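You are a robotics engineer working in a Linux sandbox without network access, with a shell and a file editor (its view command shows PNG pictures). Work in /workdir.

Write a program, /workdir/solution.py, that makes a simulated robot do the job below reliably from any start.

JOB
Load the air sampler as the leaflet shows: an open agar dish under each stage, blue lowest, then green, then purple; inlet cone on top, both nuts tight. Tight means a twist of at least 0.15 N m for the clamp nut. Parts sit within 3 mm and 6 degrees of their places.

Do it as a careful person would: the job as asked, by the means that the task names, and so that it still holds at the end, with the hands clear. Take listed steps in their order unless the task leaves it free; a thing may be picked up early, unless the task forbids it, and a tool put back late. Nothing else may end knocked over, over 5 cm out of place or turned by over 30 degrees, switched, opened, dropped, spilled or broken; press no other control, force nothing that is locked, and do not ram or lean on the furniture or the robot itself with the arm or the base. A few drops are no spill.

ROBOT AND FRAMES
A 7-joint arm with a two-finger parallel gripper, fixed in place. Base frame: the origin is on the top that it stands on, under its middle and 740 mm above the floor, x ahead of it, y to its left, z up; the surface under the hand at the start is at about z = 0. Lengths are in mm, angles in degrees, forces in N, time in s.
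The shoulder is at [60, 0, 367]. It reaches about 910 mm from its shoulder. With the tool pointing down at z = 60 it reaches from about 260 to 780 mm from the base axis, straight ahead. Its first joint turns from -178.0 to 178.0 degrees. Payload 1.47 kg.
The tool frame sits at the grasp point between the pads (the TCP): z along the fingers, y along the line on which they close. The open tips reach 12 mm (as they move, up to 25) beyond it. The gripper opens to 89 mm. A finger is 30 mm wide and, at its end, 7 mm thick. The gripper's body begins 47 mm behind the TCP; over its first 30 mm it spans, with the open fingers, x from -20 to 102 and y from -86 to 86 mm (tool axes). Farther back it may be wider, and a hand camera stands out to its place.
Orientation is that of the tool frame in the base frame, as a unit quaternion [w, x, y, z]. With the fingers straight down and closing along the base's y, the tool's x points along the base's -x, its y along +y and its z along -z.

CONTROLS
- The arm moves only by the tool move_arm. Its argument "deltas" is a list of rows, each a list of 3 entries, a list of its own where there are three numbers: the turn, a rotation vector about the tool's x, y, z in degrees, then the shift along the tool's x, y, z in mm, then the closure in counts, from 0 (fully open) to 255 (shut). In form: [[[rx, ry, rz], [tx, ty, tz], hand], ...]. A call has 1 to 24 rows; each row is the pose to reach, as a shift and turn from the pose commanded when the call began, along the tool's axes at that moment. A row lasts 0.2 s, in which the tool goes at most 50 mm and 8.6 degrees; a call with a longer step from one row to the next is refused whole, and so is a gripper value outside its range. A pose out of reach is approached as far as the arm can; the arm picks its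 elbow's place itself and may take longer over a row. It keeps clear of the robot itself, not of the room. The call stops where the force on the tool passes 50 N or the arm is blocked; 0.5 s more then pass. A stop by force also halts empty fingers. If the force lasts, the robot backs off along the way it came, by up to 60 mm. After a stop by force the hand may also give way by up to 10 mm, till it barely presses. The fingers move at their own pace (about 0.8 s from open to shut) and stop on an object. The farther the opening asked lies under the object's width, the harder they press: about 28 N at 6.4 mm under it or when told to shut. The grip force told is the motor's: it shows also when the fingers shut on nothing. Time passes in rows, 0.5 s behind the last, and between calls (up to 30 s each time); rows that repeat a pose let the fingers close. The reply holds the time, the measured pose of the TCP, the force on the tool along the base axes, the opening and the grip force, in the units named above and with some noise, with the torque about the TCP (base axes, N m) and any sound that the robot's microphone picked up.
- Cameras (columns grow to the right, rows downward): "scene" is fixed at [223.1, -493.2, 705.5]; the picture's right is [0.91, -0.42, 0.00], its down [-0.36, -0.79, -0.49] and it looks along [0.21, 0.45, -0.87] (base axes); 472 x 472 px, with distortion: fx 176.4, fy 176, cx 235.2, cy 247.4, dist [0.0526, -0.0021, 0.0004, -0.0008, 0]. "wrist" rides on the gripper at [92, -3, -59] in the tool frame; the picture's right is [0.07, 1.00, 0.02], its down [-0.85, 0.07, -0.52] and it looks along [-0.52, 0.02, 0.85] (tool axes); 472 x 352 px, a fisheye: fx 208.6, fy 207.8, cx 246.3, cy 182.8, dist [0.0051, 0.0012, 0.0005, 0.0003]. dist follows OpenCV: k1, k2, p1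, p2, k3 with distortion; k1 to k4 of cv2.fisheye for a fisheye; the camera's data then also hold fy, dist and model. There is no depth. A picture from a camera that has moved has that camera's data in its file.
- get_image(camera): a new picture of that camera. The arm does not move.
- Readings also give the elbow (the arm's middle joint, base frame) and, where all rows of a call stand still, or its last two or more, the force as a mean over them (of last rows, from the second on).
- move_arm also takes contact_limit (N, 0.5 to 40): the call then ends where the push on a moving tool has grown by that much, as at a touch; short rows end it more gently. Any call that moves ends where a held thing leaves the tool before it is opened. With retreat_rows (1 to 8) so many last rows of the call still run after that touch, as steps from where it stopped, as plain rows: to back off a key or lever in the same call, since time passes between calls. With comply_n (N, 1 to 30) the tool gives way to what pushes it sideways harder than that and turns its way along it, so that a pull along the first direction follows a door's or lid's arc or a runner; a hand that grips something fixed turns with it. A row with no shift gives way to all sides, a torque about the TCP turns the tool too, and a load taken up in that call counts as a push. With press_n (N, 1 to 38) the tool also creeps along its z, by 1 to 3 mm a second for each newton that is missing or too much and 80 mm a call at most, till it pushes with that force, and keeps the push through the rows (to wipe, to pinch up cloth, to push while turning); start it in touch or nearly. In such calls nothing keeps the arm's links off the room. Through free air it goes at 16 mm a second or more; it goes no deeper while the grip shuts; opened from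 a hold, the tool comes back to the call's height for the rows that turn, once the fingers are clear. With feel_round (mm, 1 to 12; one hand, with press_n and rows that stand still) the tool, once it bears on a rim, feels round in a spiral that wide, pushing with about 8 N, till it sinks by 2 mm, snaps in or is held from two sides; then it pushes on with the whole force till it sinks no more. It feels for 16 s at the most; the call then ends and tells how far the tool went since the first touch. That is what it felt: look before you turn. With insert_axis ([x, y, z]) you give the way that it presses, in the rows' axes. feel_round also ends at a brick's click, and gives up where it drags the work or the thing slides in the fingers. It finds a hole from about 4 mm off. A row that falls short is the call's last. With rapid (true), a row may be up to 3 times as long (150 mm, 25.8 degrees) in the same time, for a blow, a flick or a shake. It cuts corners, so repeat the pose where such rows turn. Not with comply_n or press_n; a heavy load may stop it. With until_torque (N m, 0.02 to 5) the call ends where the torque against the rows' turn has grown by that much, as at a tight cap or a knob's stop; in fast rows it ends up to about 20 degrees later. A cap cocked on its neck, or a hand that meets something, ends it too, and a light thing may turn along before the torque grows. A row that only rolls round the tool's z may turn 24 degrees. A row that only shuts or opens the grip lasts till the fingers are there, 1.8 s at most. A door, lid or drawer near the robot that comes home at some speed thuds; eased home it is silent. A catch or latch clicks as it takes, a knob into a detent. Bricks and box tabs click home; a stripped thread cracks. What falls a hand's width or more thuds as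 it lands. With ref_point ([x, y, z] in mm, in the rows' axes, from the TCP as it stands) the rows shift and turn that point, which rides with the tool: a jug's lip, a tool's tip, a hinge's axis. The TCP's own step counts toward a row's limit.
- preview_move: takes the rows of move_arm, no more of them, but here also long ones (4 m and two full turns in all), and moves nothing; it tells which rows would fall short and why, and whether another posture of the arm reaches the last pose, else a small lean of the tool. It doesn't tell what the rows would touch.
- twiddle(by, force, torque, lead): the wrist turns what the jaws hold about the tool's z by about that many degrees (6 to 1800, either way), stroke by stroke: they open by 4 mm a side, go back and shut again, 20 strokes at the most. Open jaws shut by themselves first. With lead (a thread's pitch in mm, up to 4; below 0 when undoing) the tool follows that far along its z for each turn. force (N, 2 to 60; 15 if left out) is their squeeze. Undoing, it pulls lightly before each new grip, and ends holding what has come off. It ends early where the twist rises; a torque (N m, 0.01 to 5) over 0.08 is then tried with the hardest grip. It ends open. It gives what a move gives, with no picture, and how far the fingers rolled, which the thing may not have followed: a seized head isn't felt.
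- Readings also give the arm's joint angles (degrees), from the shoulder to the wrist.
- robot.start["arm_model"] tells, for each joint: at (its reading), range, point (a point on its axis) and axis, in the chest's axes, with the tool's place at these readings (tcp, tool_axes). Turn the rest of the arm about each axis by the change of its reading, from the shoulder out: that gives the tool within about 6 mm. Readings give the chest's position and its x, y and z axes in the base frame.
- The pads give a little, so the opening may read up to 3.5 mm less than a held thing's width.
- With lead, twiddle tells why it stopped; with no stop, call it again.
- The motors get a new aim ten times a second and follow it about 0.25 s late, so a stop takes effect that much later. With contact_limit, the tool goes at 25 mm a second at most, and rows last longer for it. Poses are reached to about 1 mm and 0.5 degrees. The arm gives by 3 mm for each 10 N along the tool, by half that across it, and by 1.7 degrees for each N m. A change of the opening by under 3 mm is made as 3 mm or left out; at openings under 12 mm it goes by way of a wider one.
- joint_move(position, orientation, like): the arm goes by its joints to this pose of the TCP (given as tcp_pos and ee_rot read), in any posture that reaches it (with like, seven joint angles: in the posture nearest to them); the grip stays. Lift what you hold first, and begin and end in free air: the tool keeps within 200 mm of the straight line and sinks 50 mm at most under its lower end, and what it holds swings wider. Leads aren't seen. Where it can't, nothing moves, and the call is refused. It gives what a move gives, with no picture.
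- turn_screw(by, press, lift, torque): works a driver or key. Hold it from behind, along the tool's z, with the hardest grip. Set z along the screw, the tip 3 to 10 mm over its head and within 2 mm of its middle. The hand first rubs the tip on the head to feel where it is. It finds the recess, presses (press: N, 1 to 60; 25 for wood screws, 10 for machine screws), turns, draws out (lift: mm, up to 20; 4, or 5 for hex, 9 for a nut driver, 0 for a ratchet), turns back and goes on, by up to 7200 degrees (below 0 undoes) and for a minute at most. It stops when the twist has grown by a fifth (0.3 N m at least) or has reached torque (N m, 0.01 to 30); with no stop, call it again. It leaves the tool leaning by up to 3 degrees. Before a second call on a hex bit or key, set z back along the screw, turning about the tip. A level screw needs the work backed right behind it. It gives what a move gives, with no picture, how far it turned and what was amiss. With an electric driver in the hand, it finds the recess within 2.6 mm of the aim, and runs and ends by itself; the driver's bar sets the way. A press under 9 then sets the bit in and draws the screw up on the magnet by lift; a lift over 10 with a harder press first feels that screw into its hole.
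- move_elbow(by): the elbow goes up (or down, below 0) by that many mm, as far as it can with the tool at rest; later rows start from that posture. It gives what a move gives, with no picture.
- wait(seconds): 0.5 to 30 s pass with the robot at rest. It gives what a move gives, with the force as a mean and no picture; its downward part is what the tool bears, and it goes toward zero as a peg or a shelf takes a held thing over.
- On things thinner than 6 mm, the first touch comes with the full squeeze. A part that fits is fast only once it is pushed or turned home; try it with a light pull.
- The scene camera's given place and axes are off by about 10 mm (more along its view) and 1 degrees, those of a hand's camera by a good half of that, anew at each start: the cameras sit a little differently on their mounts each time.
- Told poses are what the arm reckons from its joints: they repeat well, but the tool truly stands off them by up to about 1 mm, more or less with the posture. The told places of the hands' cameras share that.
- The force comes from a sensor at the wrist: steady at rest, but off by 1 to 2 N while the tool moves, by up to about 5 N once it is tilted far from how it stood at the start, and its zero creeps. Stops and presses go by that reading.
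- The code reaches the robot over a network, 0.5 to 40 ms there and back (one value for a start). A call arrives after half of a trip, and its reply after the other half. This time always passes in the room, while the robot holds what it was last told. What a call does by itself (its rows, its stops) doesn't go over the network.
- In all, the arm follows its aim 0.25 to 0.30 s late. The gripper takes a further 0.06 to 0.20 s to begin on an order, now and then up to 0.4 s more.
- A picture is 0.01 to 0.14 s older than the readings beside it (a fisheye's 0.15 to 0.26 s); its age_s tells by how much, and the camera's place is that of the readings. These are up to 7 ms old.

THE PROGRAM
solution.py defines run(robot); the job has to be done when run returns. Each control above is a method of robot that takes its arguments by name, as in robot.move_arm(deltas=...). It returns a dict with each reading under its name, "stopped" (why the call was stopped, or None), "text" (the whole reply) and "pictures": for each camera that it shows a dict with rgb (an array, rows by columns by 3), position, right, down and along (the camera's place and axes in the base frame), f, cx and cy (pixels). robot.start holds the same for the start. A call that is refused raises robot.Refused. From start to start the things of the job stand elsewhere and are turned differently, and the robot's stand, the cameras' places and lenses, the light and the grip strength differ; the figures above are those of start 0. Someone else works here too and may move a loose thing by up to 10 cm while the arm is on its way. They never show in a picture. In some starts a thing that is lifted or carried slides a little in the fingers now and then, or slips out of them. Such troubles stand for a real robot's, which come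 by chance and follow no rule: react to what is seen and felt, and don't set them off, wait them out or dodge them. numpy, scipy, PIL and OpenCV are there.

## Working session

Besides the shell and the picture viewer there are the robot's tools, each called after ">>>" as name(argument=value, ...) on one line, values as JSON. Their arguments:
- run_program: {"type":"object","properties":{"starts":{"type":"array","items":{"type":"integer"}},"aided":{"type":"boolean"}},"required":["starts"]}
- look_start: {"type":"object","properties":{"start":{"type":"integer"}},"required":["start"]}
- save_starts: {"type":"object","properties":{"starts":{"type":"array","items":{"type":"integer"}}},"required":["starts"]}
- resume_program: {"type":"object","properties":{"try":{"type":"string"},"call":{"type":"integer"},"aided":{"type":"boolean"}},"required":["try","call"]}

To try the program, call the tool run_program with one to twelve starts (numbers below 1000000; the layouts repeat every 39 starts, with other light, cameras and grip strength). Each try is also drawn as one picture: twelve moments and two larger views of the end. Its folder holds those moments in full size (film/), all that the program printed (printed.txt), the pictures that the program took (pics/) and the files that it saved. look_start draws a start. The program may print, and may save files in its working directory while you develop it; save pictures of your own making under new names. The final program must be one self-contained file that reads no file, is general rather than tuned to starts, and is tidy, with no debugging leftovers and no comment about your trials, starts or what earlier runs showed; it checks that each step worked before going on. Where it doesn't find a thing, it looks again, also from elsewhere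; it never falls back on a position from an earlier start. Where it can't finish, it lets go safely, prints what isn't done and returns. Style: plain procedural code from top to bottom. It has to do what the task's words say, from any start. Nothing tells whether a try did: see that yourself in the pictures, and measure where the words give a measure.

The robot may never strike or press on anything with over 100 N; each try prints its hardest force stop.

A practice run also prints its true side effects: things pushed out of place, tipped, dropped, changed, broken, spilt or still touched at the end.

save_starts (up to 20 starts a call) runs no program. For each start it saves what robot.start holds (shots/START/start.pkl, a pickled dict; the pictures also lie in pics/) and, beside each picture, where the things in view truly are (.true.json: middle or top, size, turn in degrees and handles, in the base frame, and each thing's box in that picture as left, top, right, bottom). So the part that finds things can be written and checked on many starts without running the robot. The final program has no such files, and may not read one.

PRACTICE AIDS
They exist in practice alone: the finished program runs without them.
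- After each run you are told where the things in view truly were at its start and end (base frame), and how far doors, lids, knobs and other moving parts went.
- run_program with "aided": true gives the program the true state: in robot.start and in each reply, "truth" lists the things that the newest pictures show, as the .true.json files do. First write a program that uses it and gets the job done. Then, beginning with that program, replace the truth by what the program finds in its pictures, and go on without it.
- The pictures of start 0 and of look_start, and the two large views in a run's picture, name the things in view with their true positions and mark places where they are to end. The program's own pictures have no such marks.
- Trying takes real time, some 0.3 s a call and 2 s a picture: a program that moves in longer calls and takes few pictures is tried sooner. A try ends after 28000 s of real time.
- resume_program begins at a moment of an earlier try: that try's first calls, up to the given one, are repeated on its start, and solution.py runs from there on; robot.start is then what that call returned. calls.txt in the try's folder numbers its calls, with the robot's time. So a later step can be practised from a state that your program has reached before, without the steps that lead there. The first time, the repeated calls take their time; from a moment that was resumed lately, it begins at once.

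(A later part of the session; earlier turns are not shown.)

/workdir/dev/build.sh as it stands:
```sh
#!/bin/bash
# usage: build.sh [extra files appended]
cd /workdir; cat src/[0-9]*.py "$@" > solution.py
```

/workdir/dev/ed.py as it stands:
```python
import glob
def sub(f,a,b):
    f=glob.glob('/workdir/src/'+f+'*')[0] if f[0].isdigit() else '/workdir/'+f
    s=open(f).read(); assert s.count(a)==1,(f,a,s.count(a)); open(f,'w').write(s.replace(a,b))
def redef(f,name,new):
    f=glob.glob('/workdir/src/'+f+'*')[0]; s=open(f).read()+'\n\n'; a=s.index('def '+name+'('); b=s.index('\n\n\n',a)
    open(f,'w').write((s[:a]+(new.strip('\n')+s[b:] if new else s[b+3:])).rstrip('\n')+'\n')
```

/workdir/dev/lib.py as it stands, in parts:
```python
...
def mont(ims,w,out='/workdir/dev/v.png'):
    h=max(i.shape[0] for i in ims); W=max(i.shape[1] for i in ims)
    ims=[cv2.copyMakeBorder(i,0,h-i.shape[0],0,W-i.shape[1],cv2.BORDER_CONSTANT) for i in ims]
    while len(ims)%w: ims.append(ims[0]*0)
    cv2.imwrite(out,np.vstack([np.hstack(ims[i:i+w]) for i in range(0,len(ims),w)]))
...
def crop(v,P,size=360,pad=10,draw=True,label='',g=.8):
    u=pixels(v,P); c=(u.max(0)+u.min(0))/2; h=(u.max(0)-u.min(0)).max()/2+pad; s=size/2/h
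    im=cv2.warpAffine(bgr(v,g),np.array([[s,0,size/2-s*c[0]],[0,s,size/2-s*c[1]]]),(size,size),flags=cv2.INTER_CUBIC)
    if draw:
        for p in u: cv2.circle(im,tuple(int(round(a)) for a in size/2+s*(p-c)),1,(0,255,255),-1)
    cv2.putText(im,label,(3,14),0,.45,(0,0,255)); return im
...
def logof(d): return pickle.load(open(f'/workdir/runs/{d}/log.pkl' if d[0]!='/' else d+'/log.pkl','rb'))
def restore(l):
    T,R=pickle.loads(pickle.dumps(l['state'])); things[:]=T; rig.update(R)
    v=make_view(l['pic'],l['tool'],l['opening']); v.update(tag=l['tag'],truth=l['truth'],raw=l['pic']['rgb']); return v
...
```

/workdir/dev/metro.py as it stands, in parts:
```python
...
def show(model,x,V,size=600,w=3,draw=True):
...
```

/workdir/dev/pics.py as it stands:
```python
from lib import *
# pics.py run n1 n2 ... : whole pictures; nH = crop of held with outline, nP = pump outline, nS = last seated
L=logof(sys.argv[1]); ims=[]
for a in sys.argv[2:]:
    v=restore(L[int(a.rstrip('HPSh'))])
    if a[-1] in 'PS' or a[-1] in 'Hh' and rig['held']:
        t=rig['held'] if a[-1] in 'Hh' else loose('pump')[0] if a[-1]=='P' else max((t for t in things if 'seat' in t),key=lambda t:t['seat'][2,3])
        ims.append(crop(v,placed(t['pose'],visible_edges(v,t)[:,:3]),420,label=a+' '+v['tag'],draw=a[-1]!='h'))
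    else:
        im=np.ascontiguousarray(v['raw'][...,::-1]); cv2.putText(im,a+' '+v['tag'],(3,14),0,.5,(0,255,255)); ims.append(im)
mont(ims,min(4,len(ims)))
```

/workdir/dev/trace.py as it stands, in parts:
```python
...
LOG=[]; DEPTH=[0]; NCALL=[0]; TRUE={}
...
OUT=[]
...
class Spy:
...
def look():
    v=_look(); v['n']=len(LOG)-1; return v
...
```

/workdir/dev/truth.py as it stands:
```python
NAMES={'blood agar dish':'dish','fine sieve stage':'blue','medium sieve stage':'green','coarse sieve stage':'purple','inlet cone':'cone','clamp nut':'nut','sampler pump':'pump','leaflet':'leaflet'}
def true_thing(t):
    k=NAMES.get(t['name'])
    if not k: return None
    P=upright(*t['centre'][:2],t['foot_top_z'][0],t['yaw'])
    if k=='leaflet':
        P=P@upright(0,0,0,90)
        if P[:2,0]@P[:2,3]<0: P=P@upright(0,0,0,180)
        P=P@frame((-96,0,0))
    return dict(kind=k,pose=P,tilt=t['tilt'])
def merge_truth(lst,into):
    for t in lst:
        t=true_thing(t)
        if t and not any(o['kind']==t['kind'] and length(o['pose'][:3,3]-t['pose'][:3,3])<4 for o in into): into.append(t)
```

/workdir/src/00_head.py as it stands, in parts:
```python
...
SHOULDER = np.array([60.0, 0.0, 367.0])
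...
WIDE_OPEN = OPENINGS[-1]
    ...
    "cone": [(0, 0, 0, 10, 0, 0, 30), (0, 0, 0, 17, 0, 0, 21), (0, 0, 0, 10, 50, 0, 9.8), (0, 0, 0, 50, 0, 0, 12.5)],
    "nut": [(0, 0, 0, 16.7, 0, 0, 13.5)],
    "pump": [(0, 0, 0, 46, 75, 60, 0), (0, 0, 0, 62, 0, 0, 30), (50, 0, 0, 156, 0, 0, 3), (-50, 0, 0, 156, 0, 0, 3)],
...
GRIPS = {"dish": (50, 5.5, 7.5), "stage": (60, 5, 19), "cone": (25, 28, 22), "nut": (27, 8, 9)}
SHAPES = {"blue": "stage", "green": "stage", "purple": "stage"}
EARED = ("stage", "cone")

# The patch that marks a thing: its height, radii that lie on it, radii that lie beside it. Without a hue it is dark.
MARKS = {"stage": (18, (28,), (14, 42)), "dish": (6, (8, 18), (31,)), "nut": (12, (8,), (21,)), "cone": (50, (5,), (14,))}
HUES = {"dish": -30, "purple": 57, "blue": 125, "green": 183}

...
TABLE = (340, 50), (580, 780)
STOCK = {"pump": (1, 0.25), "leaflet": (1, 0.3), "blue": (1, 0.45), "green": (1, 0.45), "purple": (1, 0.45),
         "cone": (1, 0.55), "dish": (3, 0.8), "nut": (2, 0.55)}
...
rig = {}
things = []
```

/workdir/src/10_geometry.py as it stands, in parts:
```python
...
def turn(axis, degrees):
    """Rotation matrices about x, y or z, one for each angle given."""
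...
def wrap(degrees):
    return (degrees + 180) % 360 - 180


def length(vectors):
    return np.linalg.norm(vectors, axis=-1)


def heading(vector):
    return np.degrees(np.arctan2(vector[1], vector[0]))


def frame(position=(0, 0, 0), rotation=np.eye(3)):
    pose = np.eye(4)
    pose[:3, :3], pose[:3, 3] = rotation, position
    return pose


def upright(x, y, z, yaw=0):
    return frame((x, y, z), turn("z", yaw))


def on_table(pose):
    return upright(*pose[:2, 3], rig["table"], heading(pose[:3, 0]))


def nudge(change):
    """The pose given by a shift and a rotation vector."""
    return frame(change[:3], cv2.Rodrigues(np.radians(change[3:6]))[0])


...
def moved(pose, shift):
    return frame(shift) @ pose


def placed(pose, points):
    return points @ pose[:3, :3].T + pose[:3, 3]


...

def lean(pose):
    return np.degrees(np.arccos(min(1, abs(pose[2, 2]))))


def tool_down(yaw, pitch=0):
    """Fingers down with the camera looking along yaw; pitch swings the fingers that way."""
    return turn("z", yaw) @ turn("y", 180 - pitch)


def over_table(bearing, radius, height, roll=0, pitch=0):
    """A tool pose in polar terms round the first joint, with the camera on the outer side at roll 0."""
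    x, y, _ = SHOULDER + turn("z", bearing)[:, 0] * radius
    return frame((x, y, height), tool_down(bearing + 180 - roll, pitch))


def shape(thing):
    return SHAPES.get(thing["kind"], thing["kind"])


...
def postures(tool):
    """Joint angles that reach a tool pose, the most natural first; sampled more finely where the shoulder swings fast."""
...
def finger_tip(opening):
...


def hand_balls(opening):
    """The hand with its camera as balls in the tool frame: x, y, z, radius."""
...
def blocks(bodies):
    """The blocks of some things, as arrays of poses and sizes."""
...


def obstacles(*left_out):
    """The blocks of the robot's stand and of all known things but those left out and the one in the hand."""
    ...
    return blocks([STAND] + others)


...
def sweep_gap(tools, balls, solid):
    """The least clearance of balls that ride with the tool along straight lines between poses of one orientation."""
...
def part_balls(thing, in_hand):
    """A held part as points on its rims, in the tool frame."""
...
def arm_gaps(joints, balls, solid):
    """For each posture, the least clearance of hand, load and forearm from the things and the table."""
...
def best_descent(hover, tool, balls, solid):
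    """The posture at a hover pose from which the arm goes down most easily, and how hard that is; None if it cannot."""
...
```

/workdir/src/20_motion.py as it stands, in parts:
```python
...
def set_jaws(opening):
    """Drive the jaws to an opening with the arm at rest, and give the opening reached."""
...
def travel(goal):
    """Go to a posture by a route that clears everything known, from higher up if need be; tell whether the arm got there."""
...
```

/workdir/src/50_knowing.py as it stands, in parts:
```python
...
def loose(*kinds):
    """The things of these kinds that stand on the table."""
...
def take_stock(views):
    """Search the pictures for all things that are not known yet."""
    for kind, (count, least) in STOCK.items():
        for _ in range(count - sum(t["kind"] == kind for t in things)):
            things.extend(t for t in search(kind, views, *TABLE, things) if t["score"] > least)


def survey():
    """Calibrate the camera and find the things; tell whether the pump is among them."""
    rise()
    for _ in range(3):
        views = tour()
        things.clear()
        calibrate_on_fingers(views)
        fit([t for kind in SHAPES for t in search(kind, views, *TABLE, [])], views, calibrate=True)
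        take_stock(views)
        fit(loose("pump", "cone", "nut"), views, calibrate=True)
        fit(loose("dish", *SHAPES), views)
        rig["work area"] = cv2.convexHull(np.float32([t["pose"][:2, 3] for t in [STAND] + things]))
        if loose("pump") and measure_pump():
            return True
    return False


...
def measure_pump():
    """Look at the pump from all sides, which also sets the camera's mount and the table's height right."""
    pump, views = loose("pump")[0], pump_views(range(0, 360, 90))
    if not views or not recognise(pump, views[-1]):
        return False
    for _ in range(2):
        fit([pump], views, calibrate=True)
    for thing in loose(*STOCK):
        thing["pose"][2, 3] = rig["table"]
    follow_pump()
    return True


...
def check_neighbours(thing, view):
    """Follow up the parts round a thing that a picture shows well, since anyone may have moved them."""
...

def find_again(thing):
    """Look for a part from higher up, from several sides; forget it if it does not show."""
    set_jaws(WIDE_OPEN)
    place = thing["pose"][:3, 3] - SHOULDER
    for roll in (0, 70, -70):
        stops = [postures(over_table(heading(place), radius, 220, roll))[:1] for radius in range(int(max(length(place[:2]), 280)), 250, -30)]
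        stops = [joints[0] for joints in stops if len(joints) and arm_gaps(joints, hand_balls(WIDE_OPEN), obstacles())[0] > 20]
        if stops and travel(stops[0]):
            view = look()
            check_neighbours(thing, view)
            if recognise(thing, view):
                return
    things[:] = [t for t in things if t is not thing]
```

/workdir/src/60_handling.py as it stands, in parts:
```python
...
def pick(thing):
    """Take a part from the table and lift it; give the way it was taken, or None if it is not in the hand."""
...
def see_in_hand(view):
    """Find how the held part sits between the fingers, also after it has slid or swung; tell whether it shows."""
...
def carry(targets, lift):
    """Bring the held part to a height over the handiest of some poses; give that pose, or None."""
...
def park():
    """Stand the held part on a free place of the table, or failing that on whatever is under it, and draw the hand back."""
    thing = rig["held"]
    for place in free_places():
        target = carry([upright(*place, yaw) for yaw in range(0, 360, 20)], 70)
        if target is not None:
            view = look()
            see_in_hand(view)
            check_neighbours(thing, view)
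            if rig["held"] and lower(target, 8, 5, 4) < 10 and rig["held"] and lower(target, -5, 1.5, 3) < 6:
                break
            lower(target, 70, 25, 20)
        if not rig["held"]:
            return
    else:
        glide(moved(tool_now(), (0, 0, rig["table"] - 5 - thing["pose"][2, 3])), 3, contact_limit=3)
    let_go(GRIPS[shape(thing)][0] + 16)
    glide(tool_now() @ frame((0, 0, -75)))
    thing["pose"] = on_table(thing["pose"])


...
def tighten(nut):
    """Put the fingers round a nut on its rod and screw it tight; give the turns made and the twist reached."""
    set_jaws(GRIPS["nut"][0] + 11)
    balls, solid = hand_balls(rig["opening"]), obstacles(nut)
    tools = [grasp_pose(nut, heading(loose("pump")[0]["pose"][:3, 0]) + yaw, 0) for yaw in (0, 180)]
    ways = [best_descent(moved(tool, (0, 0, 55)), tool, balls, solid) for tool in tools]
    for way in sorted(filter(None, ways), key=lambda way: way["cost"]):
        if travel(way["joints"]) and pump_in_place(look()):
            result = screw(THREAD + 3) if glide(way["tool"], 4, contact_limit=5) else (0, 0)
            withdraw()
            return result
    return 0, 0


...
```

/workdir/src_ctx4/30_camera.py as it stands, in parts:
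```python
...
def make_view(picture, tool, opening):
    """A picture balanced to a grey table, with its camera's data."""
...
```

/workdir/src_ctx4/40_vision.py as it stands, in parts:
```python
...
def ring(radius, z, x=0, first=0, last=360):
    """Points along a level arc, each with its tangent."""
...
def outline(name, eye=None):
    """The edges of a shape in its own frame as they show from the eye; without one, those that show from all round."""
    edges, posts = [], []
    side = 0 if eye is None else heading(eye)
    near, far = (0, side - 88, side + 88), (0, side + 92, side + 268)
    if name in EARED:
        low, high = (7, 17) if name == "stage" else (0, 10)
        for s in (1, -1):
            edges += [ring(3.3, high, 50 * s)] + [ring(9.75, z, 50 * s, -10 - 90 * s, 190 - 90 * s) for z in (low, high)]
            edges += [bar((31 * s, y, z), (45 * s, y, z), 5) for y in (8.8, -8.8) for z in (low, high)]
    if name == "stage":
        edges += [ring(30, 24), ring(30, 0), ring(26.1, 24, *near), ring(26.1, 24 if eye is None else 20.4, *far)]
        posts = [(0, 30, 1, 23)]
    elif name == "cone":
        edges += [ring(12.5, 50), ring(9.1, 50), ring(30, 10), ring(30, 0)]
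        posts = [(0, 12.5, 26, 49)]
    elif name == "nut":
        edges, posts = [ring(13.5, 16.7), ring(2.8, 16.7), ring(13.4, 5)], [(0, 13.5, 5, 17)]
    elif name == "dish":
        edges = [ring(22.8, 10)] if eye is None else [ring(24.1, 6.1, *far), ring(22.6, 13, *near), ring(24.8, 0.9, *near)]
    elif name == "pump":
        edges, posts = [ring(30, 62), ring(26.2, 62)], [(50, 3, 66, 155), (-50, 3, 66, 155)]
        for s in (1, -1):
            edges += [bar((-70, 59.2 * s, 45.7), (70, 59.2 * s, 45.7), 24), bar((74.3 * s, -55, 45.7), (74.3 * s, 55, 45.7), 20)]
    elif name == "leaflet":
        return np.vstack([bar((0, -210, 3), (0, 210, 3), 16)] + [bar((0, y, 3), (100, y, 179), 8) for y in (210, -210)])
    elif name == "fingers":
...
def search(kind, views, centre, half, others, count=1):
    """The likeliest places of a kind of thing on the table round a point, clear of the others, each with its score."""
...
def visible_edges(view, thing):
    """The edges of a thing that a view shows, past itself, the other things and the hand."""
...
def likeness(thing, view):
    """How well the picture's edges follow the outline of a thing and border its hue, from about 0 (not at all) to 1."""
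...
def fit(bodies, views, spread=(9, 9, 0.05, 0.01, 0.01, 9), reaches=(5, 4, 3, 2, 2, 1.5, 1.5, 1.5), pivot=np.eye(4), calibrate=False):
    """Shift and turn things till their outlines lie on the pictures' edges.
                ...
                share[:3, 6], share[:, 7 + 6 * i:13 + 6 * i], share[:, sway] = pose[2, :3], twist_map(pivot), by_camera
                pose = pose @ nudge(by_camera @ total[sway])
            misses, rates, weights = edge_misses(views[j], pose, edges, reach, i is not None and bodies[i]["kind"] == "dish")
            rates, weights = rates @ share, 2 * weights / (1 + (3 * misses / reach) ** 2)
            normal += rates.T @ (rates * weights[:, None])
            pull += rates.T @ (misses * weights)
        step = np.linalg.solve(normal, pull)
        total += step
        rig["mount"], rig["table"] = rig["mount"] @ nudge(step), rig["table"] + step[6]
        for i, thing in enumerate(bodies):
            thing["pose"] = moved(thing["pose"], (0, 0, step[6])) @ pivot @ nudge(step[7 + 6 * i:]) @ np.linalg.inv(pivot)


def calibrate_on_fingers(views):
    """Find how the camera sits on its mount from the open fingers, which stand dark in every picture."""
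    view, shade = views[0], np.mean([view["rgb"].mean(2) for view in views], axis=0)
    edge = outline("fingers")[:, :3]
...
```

View /workdir/dev/v.png

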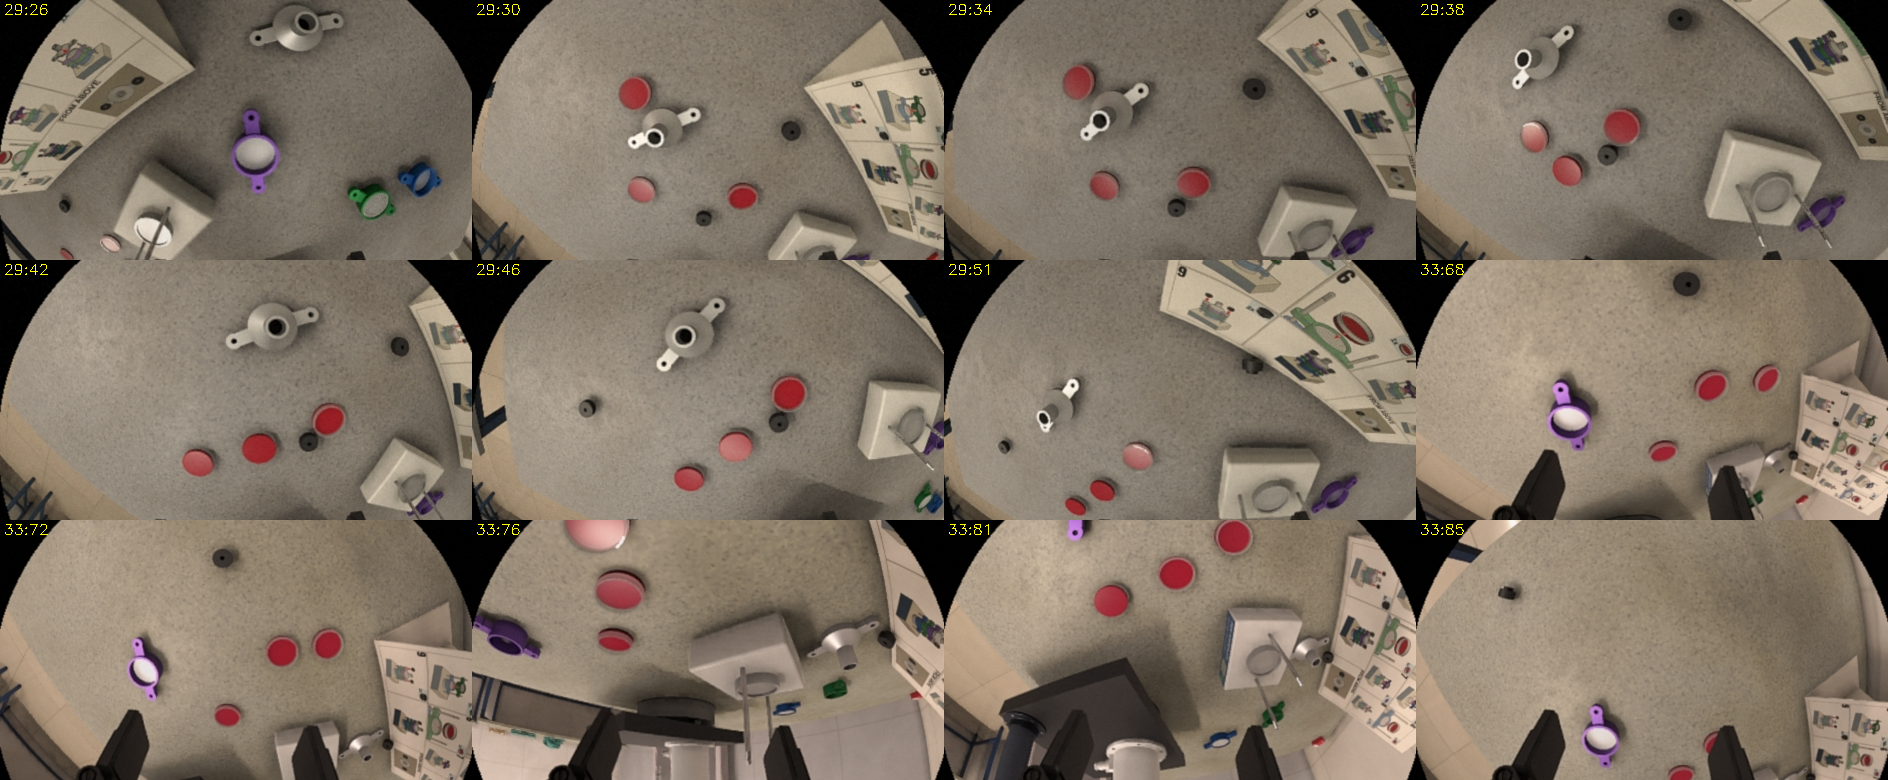

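```bash
cd /workdir/dev
python3 - <<'E'
from ed import *
sub('00','''EARED = ("stage", "cone")
''','''EARED = ("stage", "cone")

# The tilts at which a part may lie after a fall, and from how far beyond one of them it settles back.
RESTS = {"dish": ([0], 15), "stage": ([0, 180], 70), "cone": ([0], 15), "nut": ([0, 45, 90, 180], 15)}
''')
redef('10','lean','''
def lean(pose):
    return np.degrees(np.arccos(np.clip(pose[2, 2], -1, 1)))
''')
redef('10','grasp_pose','''
def lowest(pose, balls):
    """The height of the lowest point of some balls, with a margin for the corners that they stand for."""
    return (placed(pose, balls[:, :3])[:, 2] - 1.2 * balls[:, 3]).min()


def grasp_pose(thing, yaw, pitch):
    """The tool pose that takes a part by its round wall, as near the middle of the finger tips as the table allows."""
    width, low, wall = GRIPS[shape(thing)]
    bite = placed(thing["pose"], np.array([0, 0, low + (0.4 * wall - 2) * bool(pitch or lean(thing["pose"]) > 30)]))
    aside = max(0, 15 - (bite[2] - rig["table"] - 3) / np.sin(np.radians(abs(pitch)))) * np.sign(pitch) if pitch else 0
    return frame(bite, tool_down(yaw, pitch)) @ frame((-aside, 0, -finger_tip(width)))


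def stance(thing, in_hand):
    """The most upright pose over the origin in which the hand can leave a part so that it settles."""
    rests, margin = RESTS[shape(thing)]
    hand, part, poses = hand_balls(GRIPS[shape(thing)][0]), part_balls(thing, in_hand), []
    for pitch in range(-62, 63):
        tool = frame(rotation=tool_down(0, pitch))
        pose = moved(tool @ in_hand, -np.r_[(tool @ in_hand)[:2, 3], lowest(tool, part)])
        if lowest(tool, hand) > lowest(tool, part) - 1:
            poses.append((all(not -3 < lean(pose) - rest < margin for rest in rests), lean(pose), pitch, pose))
    return min(poses)[-1]
''')
redef('10','grasps','''
def approach(thing, tool, around):
    """How to take a part at a tool pose: the poses, the opening to come with and a way out; None if there is no room."""
    width = GRIPS[shape(thing)][0]
    hover = tool @ frame((0, 0, -75))
    openings = [opening for opening in (width + 16, width + 9) if sweep_gap([tool], hand_balls(opening), blocks([thing])) > 1.5]
    if not openings or lowest(tool, hand_balls(width)) < rig["table"] + 1:
        return None
    room, opening = max((min(sweep_gap([hover, tool], hand_balls(o), around), 16), o) for o in openings)
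    way = best_descent(hover, tool, hand_balls(opening), around) if room >= 1.5 else None
    load = np.vstack([hand_balls(width), part_balls(thing, np.linalg.inv(tool) @ thing["pose"])])
    back = -90 * tool[:3, 2] * (1, 1, 0) / max(length(tool[:2, 2]), 0.1)
    for out in [moved(tool, (0, 0, 75))], [hover], [moved(tool, s) for s in ((0, 0, 12), back + (0, 0, 12), back + (0, 0, 75))]:
        if way and sweep_gap([tool] + out, load, around) > min(room, 4, sweep_gap([tool], load, around)) - 2.5 and len(postures(out[-1])):
            return {**way, "cost": way["cost"] + 300 / (room + 1), "opening": opening, "exit": out}
    return None


def grasps(thing):
    """The ways to take a part, the best first: those that lead straight to its seat, else those that stand it up best."""
    around, toppled, found = obstacles(thing), lean(thing["pose"]) > 5, []
    for pitch in (0, 20, -20, 35, -35, -50, -60):
        for twist in range(-180, 180, 10):
            askew = abs(wrap(2 * twist)) / 2 * (shape(thing) == "stage")
            if askew > 50 or pitch and any(way["cost"] < 150 for way in found):
                continue
            tool = grasp_pose(thing, heading(thing["pose"][:3, 0]) + twist, pitch)
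            way = abs(tool[:3, 1] @ thing["pose"][:3, 2]) < 0.1 and approach(thing, tool, around)
            if way:
                way["direct"] = not (pitch or toppled or askew > 20)
                way["cost"] += 2 * askew + (150 + abs(pitch)) * bool(pitch) + 150 * (askew > 20)
                way["cost"] += toppled and 12 * lean(stance(thing, np.linalg.inv(tool) @ thing["pose"]))
                found.append(way)
    return sorted(found, key=lambda way: way["cost"])
''')
sub('60','''        target = carry([upright(*place, yaw) for yaw in range(0, 360, 20)], 70)
''','''        standing = stance(thing, rig["in hand"])
        target = carry([upright(*place, yaw) @ standing for yaw in range(0, 360, 20)], 70)
''')
E
cat > e6.py <<'E'

def run(robot):
    robot=Spy(robot); things.clear()
    rig.update(robot=robot, reading=robot.start, opening=WIDE_OPEN, held=None, table=-5.0, mount=np.eye(4), tours=0)
    def closeups(thing):
        set_jaws(WIDE_OPEN); pl=thing['pose'][:3,3]-SHOULDER
        for h,roll in ((200,0),(70,0),(70,110),(70,-110),(35,-40),(35,50)):
            q=postures(over_table(heading(pl),length(pl[:2]),h+rig['table'],roll))[:1]
            if len(q) and arm_gaps(q,hand_balls(WIDE_OPEN),obstacles())[0]>10 and (h>40 or thing['kind']=='nut') and travel(q[0]): look(); print('   view',len(LOG)-1,[(t['centre'],t['tilt'],t['yaw']) for t in LOG[-1]['truth'] if t['tilt']>5 and t['name']!='leaflet'])
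    try:
        survey()
        for thing,H in ((loose('nut')[0],16.7),(loose('blue')[0],24)):
            ways=[w for w in (approach(thing,grasp_pose(thing,heading(thing['pose'][:3,0])+t,-60),obstacles(thing)) for t in (range(0,360,10) if H<20 else (0,180,10,190,-10,170))) if w]
            ways.sort(key=lambda w:w['cost']); print(len(ways),[round(w['cost']) for w in ways])
            globals()['grasps']=lambda t:ways
            if not pick(thing): print('no pick'); continue
            see_in_hand(look())
            F=frame((0,0,H),turn('x',180)); st=globals().setdefault('st0',stance)
            globals()['stance']=lambda t,h: st(t,h@F)@F
            park(); closeups(thing)
    finally:
        pickle.dump(LOG,open('log.pkl','wb')); open('trace.txt','w').write('\n'.join(OUT)+'\n')
E
./build.sh dev/truth.py dev/trace.py dev/e6.py
```

```text
(no output)
```

>>> run_program(starts=[29], aided=true)

```text
start 29: the program ran to its end; ended at 158 s after 111 calls; force stops 0; side effects: none; picture: runs/021_start29/film.png
truly, at the start (base frame, mm): blood agar dish middle [353.0, 486.0, 2.0], turned 93.0 degrees; fine sieve stage middle [226.0, -357.0, 7.0], turned 43.0 degrees; blood agar dish middle [231.0, 377.0, 2.0], turned 128.0 degrees; medium sieve stage middle [311.0, -99.0, 7.0], turned 87.0 degrees; blood agar dish middle [347.0, 251.0, 2.0], turned 28.0 degrees; coarse sieve stage middle [439.0, -82.0, 7.0], turned -128.0 degrees; inlet cone middle [547.0, -225.0, 20.0], turned -94.0 degrees; clamp nut middle [270.0, 265.0, 4.0], turned 178.0 degrees; clamp nut middle [475.0, 292.0, 4.0], turned 132.0 degrees; sampler pump middle [380.0, 65.0, 74.0], turned -63.0 degrees; leaflet middle [635.0, 122.0, 128.0], turned -88.0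 degrees
truly, at the end (base frame, mm): 
12 [65, 68, 70, 75, 89, 102, 110, 116, 124, 151, 164, 176]
no pick
6 [69, 72, 76, 86, 89, 90]
   view 21 []
   view 22 []
   view 23 []
   view 24 []
```

```bash
cd /workdir/dev && awk '$1>=52' ../runs/021_start29/trace.txt | grep -v "recognise(dish\|recognise(green\|recognise(purple" | cut -c1-230; python3 pics.py 021_start29 15 16 17 18 19H 20 21 22
```

```text
  56   85.6   recognise(nut@[475.6 291.9  -4.4] y0.5 l0.0, view15) -> True [474.7 292.   -4.4] y-2.0 l0.0 like0.81 ERR[-0.3  0.   0.6] yaw0.0 tilt0
  61   89.5     recognise(nut@[474.7 292.   -4.4] y-2.0 l0.0, view16) -> True [406.3 232.3  -4.4] y-4.2 l0.0 like0.84 ERR[0.3 0.3 0.6] yaw0.0 tilt0
  62   90.9   grip(nut@[474.7 292.   -4.4] y-2.0 l0.0) -> False op43.2 F[0.1, -0.5, 0.1] M[0.04, -0.02, -0.03] g0.1
  62   90.9 pick -> None 
  62   90.9 pick(blue@[ 226.4 -357.3   -4.4] y43.5 l0.0)
  69  103.8   recognise(blue@[ 226.4 -357.3   -4.4] y43.5 l0.0, view17) -> True [ 225.7 -358.2   -4.4] y43.6 l0.0 like0.86 ERR[-0.3 -1.2  0.6] yaw0.6 tilt0
  74  107.4     recognise(blue@[ 225.7 -358.2   -4.4] y43.6 l0.0, view18) -> True [ 225.8 -358.3   -4.4] y43.6 l0.0 like0.88 ERR[-0.2 -1.3  0.6] yaw0.6 tilt0
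  78  115.5   grip(blue@[ 225.7 -358.2   -4.4] y43.6 l0.0) -> True op59.2 F[0.0, -0.2, -1.2] M[-0.03, 0.01, 0.02] g16.9
  78  115.5 pick -> way cost69 lean120 direct=None 
  80  116.5 see_in_hand(view19) -> True [-15.9   0.3  26.4] swing[49.2 -0.2] like0.84 ERR[-0.  -0.5 -0. ] yaw0.4 tilt0
  80  116.5 park()
  81  116.5       !REFUSED joint_move it found no way there; nothing moved
  91  129.4   carry() -> [ 218.8 -287.5   56. ] y142.2 l116.1 
  93  130.4   see_in_hand(view20) -> True [-15.6   0.1  26.6] swing[49.   0.1] like0.76 ERR[-5.6  9.6 68. ] yaw1.1 tilt117
  94  134.8   lower() -> 8.31 of 8 miss[-0.2 -0.3] F[-0.2, 0.1, -1.0] M[-0.05, -0.02, 0.02] g16.8
  95  137.0   lower() -> -0.32 of -5 miss[-0.3 -0.3] F[0.0, 0.0, -0.2] M[-0.02, 0.0, 0.02] g16.7 STOP
  97  139.8 park -> None 
```

View /workdir/dev/v.png

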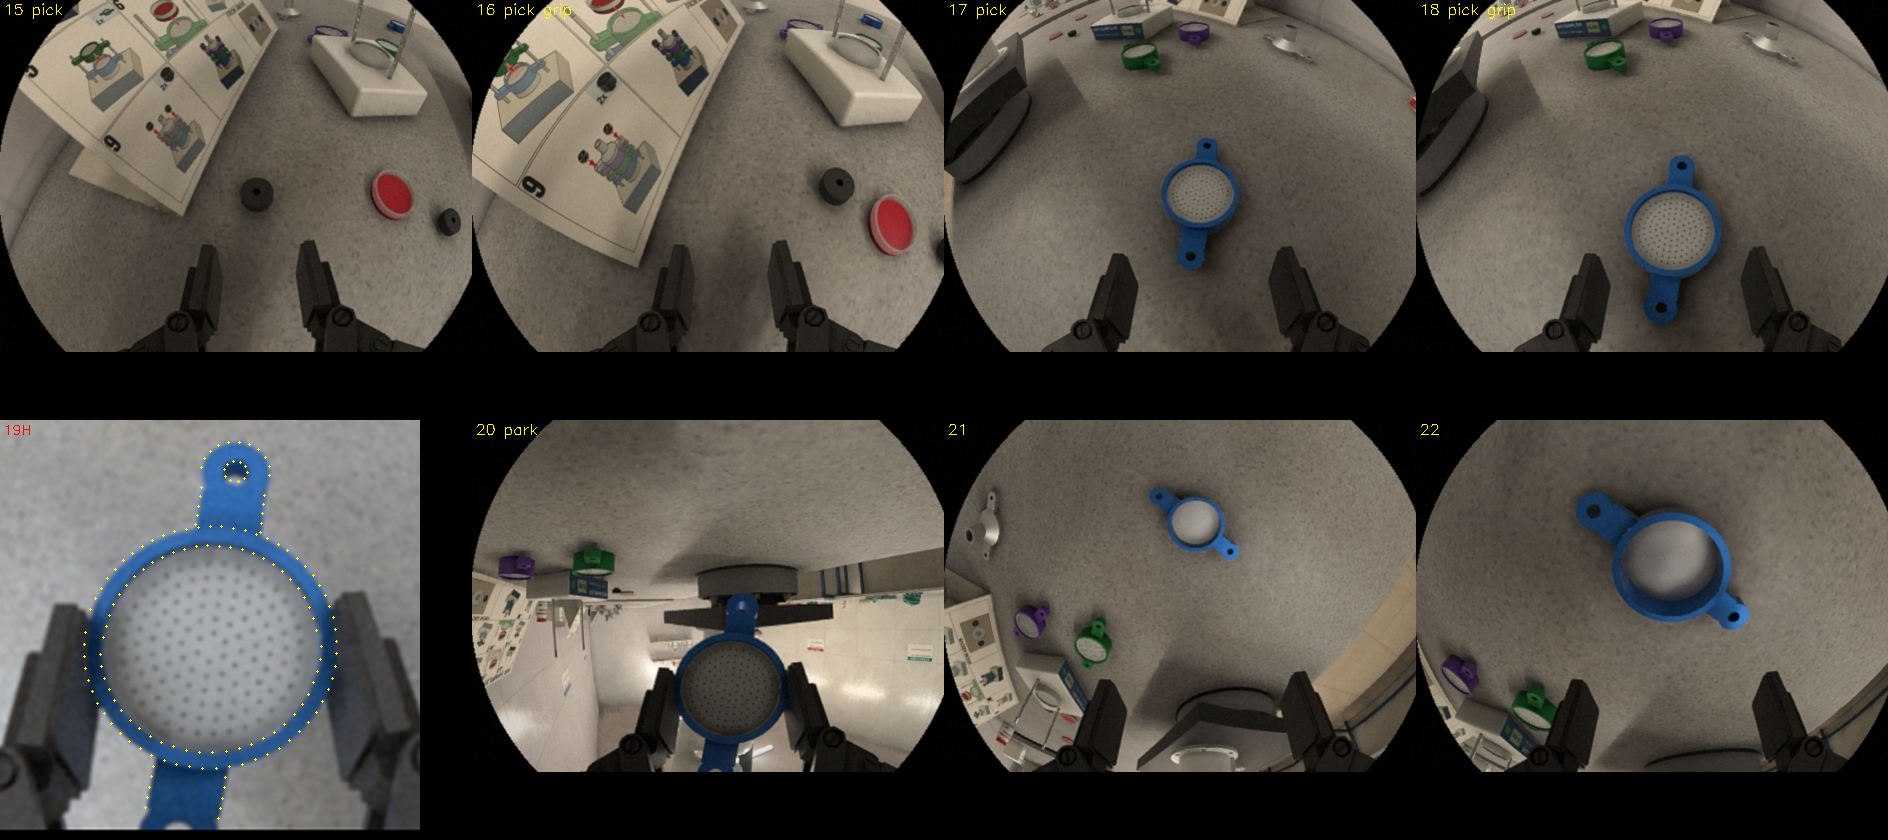

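```bash
cd /workdir/dev && cat > topple.py <<'E'

def topple(thing,tilt):
    """dev: lay a part down at about this tilt"""
    g0,s0=grasps,stance
    def gr(t):
        ws=(approach(t,grasp_pose(t,heading(t['pose'][:3,0])+a,-60),obstacles(t)) for a in (range(0,360,10) if shape(t)!='stage' else (0,180,10,190,-10,170)))
        ws=[w for w in ws if w and abs(w['tool'][:3,1]@t['pose'][:3,2])<.1]
        return sorted(ws,key=lambda w:w['cost']+20*abs(lean(st(t,np.linalg.inv(w['tool'])@t['pose']))-tilt))
    def st(t,h):
        hand,part,P=hand_balls(GRIPS[shape(t)][0]),part_balls(t,h),[]
        for p in range(-62,63):
            T=frame(rotation=tool_down(0,p))
            if lowest(T,hand)>lowest(T,part)-1: P.append(moved(T@h,-np.r_[(T@h)[:2,3],lowest(T,part)]))
        return min(P,key=lambda p:abs(lean(p)-tilt))
    globals().update(grasps=gr,stance=st)
    try:
        if pick(thing) or pick(thing): see_in_hand(look()); rig['held'] and park(); return True
    finally: globals().update(grasps=g0,stance=s0)
def begin(robot):
    things.clear(); rig.update(robot=Spy(robot), reading=robot.start, opening=WIDE_OPEN, held=None, table=-5.0, mount=np.eye(4), tours=0)
def dump(): pickle.dump(LOG,open('log.pkl','wb')); open('trace.txt','w').write('\n'.join(OUT)+'\n')
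def tilts(): return [(t['name'][:6],t['centre'],t['tilt'],t['yaw']) for t in LOG[-1]['truth'] if t['tilt']>5 and t['name']!='leaflet'] if LOG[-1]['truth'] else 'no truth'
E
cat > e6.py <<'E'

def run(robot):
    begin(robot)
    def closeups(thing):
        set_jaws(WIDE_OPEN); pl=thing['pose'][:3,3]-SHOULDER
        for h,roll in ((220,0),(70,0),(70,110),(70,-110),(35,-40),(35,50)):
            q=postures(over_table(heading(pl),length(pl[:2]),h+rig['table'],roll))[:1]
            if len(q) and arm_gaps(q,hand_balls(WIDE_OPEN),obstacles())[0]>10 and travel(q[0]): look(); print('   view',len(LOG)-1,tilts())
    try:
        survey()
        for thing,t in zip(loose('nut'),(90,47)):
            if topple(thing,t): closeups(thing)
    finally: dump()
E
./build.sh dev/truth.py dev/trace.py dev/topple.py dev/e6.py
```

```text
(no output)
```

>>> run_program(starts=[33], aided=true)

```text
start 33: the program ran to its end; ended at 208 s after 152 calls; force stops 0; side effects: none; picture: runs/022_start33/film.png
truly, at the start (base frame, mm): blood agar dish middle [204.0, 232.0, 6.0], turned 22.0 degrees; fine sieve stage middle [78.0, -252.0, 11.0], turned 139.0 degrees; blood agar dish middle [452.0, 105.0, 6.0], turned -95.0 degrees; medium sieve stage middle [410.0, -102.0, 11.0], turned -152.0 degrees; blood agar dish middle [359.0, 329.0, 6.0], turned 88.0 degrees; coarse sieve stage middle [277.0, -42.0, 11.0], turned -112.0 degrees; inlet cone middle [413.0, -297.0, 24.0], turned 123.0 degrees; clamp nut middle [292.0, 309.0, 8.0], turned -58.0 degrees; clamp nut middle [276.0, 574.0, 8.0], turned 144.0 degrees; sampler pump middle [337.0, 126.0, 77.0], turned -103.0 degrees
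truly, at the end (base frame, mm): blood agar dish middle [204.0, 232.0, 6.0], turned 22.0 degrees; fine sieve stage middle [78.0, -252.0, 11.0], turned 139.0 degrees; blood agar dish middle [452.0, 105.0, 6.0], turned -95.0 degrees; medium sieve stage middle [410.0, -102.0, 11.0], turned -152.0 degrees; blood agar dish middle [359.0, 329.0, 6.0], turned 88.0 degrees; coarse sieve stage middle [277.0, -42.0, 11.0], turned -112.0 degrees; inlet cone middle [413.0, -297.0, 24.0], turned 123.0 degrees; clamp nut middle [264.0, 435.0, 12.0], turned 151.0 degrees; clamp nut middle [247.0, -215.0, 8.0], turned -62.0 degrees; sampler pump middle [337.0, 126.0, 77.0], turned -103.0 degrees
   view 19 [('clamp ', [264.0, 435.0, 12.0], 90, 151.0)]
   view 20 [('clamp ', [264.0, 435.0, 12.0], 90, 151.0)]
   view 21 [('clamp ', [264.0, 435.0, 12.0], 90, 151.0)]
   view 22 [('clamp ', [264.0, 435.0, 12.0], 90, 151.0)]
   view 23 [('clamp ', [264.0, 435.0, 12.0], 90, 151.0)]
   view 24 [('clamp ', [264.0, 435.0, 12.0], 90, 151.0)]
   view 29 [('clamp ', [264.0, 435.0, 12.0], 90, 151.0)]
   view 30 [('clamp ', [264.0, 435.0, 12.0], 90, 151.0)]
   view 31 [('clamp ', [264.0, 435.0, 12.0], 90, 151.0)]
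   view 32 [('clamp ', [264.0, 435.0, 12.0], 90, 151.0)]
   view 33 [('clamp ', [264.0, 435.0, 12.0], 90, 151.0)]
   view 34 [('clamp ', [264.0, 435.0, 12.0], 90, 151.0)]
```

```bash
cd /workdir/dev && cat > n1.py <<'E'
from lib import *
L=logof('022_start33'); restore(L[19]); t=min(loose('nut'),key=lambda t:length(t['pose'][:2,3]-(264,435)))
V=[]
for i in range(20,25):
    l=L[i]; V.append(make_view(l['pic'],l['tool'],l['opening']))
best=[]
for yaw in range(0,360,30):
    t['pose']=upright(264,435,rig['table']+13.5,yaw)@frame(rotation=turn('x',90))@frame((0,0,-8.35))
    fit([t],V,(5,5,5,8,8,.01),(7,5,4,3,2,2,1.5,1.5)); best.append((np.mean([likeness(t,v) for v in V]),yaw,t['pose']))
print([(round(s,2),y) for s,y,_ in best]); t['pose']=max(best)[2]; print(t['pose'],lean(t['pose']))
ims=[crop(v,placed(t['pose'],visible_edges(v,t)[:,:3]),380,pad=16,draw=d,g=.5) for d in (0,1) for v in V]
mont(ims,5)
E
python3 n1.py
```

```text
[(np.float64(0.14), 0), (np.float64(0.26), 30), (np.float64(0.22), 60), (np.float64(0.2), 90), (np.float64(0.21), 120), (np.float64(0.65), 150), (np.float64(0.19), 180), (np.float64(0.25), 210), (np.float64(0.19), 240), (np.float64(0.25), 270), (np.float64(0.19), 300), (np.float64(0.17), 330)]
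[[ -0.88   0.     0.48 260.06]
 [  0.48   0.01   0.88 427.4 ]
 [ -0.     1.    -0.01  12.23]
 [  0.     0.     0.     1.  ]] 90.44796171576851
```

View /workdir/dev/v.png

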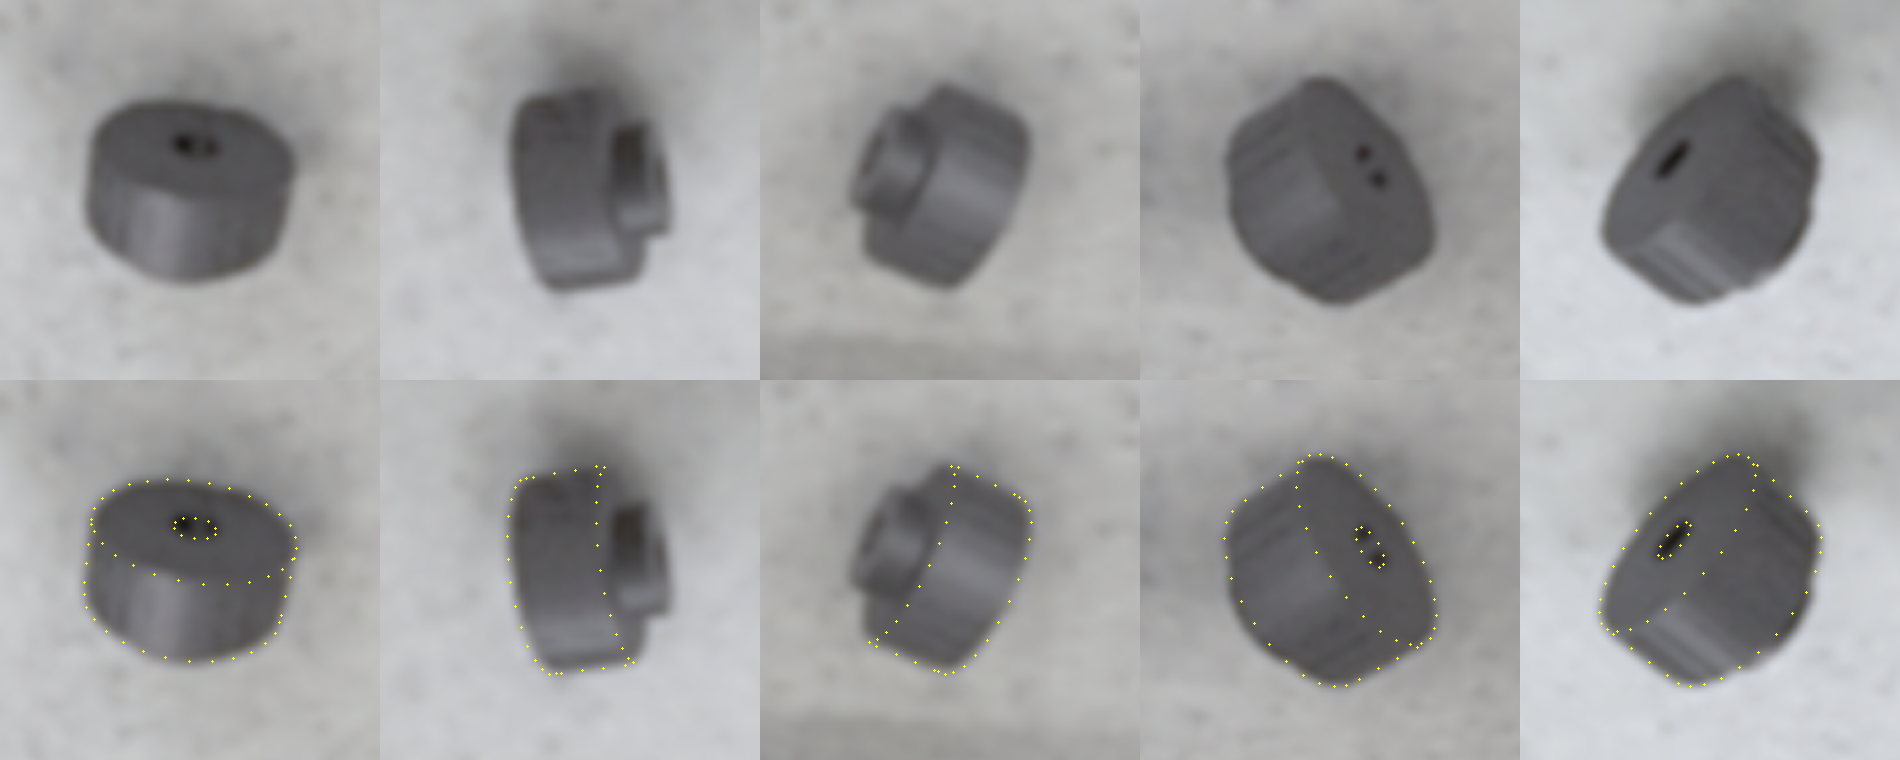

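```bash
cd /workdir/dev && python3 - <<'E'
from ed import *
sub('00','''"nut": [(0, 0, 0, 16.7, 0, 0, 13.5)],''','''"nut": [(0, 0, 5, 16.7, 0, 0, 13.5), (0, 0, 0, 5, 0, 0, 7.8)],''')
sub('40','''        edges += [ring(30, 24), ring(30, 0), ring(26.1, 24, *near), ring(26.1, 24 if eye is None else 20.4, *far)]
''','''        rim, sieve = (24, 24) if eye is None else (24, 20.4) if eye[2] > 12 else (0, UNDER)
        edges += [ring(30, 24), ring(30, 0), ring(26.1, rim, *near), ring(26.1, sieve, *far)]
''')
sub('40','''ring(3.3, high, 50 * s)]''','''ring(3.3, high if eye is None or eye[2] > low else low, 50 * s)]''')
sub('40','''        edges, posts = [ring(13.5, 16.7), ring(2.8, 16.7), ring(13.4, 5)], [(0, 13.5, 5, 17)]
''','''        edges, posts = [ring(13.5, 16.7), ring(2.8, 16.7), ring(13.4, 5), ring(7.7, 0), ring(2.8, 0)], [(0, 13.5, 5, 17), (0, 7.8, -1, 5)]
''')
sub('40','''        rig["mount"], rig["table"] = rig["mount"] @ nudge(step), rig["table"] + step[6]
        for i, thing in enumerate(bodies):
            thing["pose"] = moved(thing["pose"], (0, 0, step[6])) @ pivot @ nudge(step[7 + 6 * i:]) @ np.linalg.inv(pivot)
''','''        for i, thing in enumerate(bodies):
            thing["pose"] = thing["pose"] @ pivot @ nudge(step[7 + 6 * i:]) @ np.linalg.inv(pivot)
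        if calibrate:
            rig["mount"], rig["table"] = rig["mount"] @ nudge(step), rig["table"] + step[6]
            for thing in things:
                thing["pose"] = moved(thing["pose"], (0, 0, step[6]))
''')
sub('50','''        things.clear()
        calibrate_on_fingers(views)
        fit([t for kind in SHAPES for t in search(kind, views, *TABLE, [])], views, calibrate=True)
''','''        calibrate_on_fingers(views)
        things[:] = [t for kind in SHAPES for t in search(kind, views, *TABLE, [])]
        fit(things, views, calibrate=True)
        things.clear()
''')
sub('50','''    for thing in loose(*STOCK):
        thing["pose"][2, 3] = rig["table"]
''','')
sub('50','''            things.extend(t for t in search(kind, views, *TABLE, things) if t["score"] > least)
''','''            finds = search(kind, views, *TABLE, things)
            things.extend({**find, "tries": 0, "astray": rig["tours"] > 1} for find in finds if find["score"] > least)
''')
redef('50','recognise','''
def fit_on_table(thing, views):
    """Slide and turn a thing on the table onto its outline; give its mean likeness."""
    fit([thing], views, reaches=(7, 5, 4, 3, 2, 2, 1.5, 1.5), pivot=np.linalg.inv(thing["pose"]) @ on_table(thing["pose"]))
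    return np.mean([likeness(thing, view) for view in views])


def recognise(thing, view):
    """Fit a thing where it was last known, or else find it nearby, lying the same way; tell whether it shows."""
    known = thing["pose"]
    if fit_on_table(thing, [view]) > 0.45:
        return True
    finds = [(1.25 if thing["kind"] == "cone" else 1.0, known)]
    for found in search(thing["kind"], [view], known[:2, 3], 190, [t for t in things if t is not thing and "seat" not in t], 5):
        thing["pose"] = found["pose"] @ np.linalg.inv(on_table(known)) @ known
        finds.append((found["score"] + fit_on_table(thing, [view]), thing["pose"]))
    thing["pose"] = max(finds, key=lambda find: find[0])[1]
    return thing["pose"] is not known
''')
redef('50','find_again','''
def look_over(thing, height, rolls):
    """Pictures of a part from several sides, each from as near as the arm gets to a height above it."""
    place, views = (thing["pose"][:3, 3] - SHOULDER)[:2], []
    spots = sorted(np.mgrid[270:700:30, height:300:40].reshape(2, -1).T, key=lambda spot: length(spot - (length(place), height)))
    for roll in rolls:
        stops = (postures(over_table(heading(place), *spot, roll))[:1] for spot in spots)
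        stop = next((joints for joints in stops if len(joints) and arm_gaps(joints, hand_balls(WIDE_OPEN), obstacles())[0] > 20), [])
        views += [look() for joints in stop if travel(joints)]
    return views


def see_how_it_lies(thing, views):
    """Try each way in which a part can rest, and then leaning on something; give the likeness of the best."""
    middle, finds = np.array([0, 0, 10]), []
    spot = upright(*placed(thing["pose"], middle), heading(thing["pose"][:3, 0]))
    for tilt in RESTS[shape(thing)][0]:
        for yaw in range(0, 360, 20 if tilt % 180 else 360):
            pose = spot @ frame(rotation=turn("z", yaw) @ turn("x", tilt)) @ frame(-middle)
            thing["pose"] = moved(pose, (0, 0, rig["table"] - lowest(np.eye(4), part_balls(thing, pose))))
            finds.append((fit_on_table(thing, views), thing["pose"]))
    thing["pose"] = max(finds, key=lambda find: find[0])[1]
    for _ in views[1:]:
        fit([thing], views, (6, 6, 6, 9, 9, 9 if shape(thing) in EARED else 0.01), (9, 7, 5, 4, 3, 2, 2, 1.5), frame(middle))
        finds.append((np.mean([likeness(thing, view) for view in views]) - 0.12, thing["pose"]))
    best, thing["pose"] = max(finds, key=lambda find: find[0])
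    return best


def find_again(thing):
    """Look for a part from higher up, and then closely at how it lies; forget it if it does not show."""
    set_jaws(WIDE_OPEN)
    thing.update(pose=on_table(thing["pose"]), astray=False)
    for roll in (0, 70, -70):
        for view in look_over(thing, 220, [roll]):
            check_neighbours(thing, view)
            if recognise(thing, view) and see_how_it_lies(thing, look_over(thing, 80, (-110, 0, 110)) or [view]) > 0.35:
                return
    things[:] = [t for t in things if t is not thing]
''')
E
cat > n2.py <<'E'
from lib import *
def views(L,ids): return [make_view(L[i]['pic'],L[i]['tool'],L[i]['opening']) for i in ids]
for run,kind,ids in (('021_start29','blue',(22,23,24)),('020_start33','green',(24,25,26))):
    L=logof(run); v=restore(L[ids[0]-1]); t=loose(kind)[0]; UNDER=18; print(recognise(t,v)); V=views(L,ids); see_how_it_lies(t,V); print(lean(t['pose']))
    for UNDER in np.arange(14,21,.5): print(UNDER,np.round(np.mean([likeness(t,v) for v in V]),3),end='; ')
    print()
E
python3 n2.py
```

```text
TrueTraceback (most recent call last):
  File "/workdir/dev/n2.py", line 4, in <module>
    L=logof(run); v=restore(L[ids[0]-1]); t=loose(kind)[0]; UNDER=18; print(recognise(t,v)); V=views(L,ids); see_how_it_lies(t,V); print(lean(t['pose']))
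                                                                                                             ~~~~~~~~~~~~~~~^^^^^
  File "/workdir/src/50_knowing.py", line 126, in see_how_it_lies
    finds.append((fit_on_table(thing, views), thing["pose"]))
                  ~~~~~~~~~~~~^^^^^^^^^^^^^^
  File "/workdir/src/50_knowing.py", line 82, in fit_on_table
    fit([thing], views, reaches=(7, 5, 4, 3, 2, 2, 1.5, 1.5), pivot=np.linalg.inv(thing["pose"]) @ on_table(thing["pose"]))
    ~~~^^^^^^^^^^^^^^^^^^^^^^^^^^^^^^^^^^^^^^^^^^^^^^^^^^^^^^^^^^^^^^^^^^^^^^^^^^^^^^^^^^^^^^^^^^^^^^^^^^^^^^^^^^^^^^^^^^^^
  File "/workdir/src/40_vision.py", line 227, in fit
    sightings = [(i, j, visible_edges(view, thing)) for i, thing in enumerate(bodies) for j, view in enumerate(views)
                        ~~~~~~~~~~~~~^^^^^^^^^^^^^
  File "/workdir/src/40_vision.py", line 192, in visible_edges
    edges = outline(shape(thing), placed(np.linalg.inv(thing["pose"]), camera(view)[:3, 3]))
  File "/workdir/src/40_vision.py", line 29, in outline
    rim, sieve = (24, 24) if eye is None else (24, 20.4) if eye[2] > 12 else (0, UNDER)
                                                                                 ^^^^^
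NameError: name 'UNDER' is not defined
```

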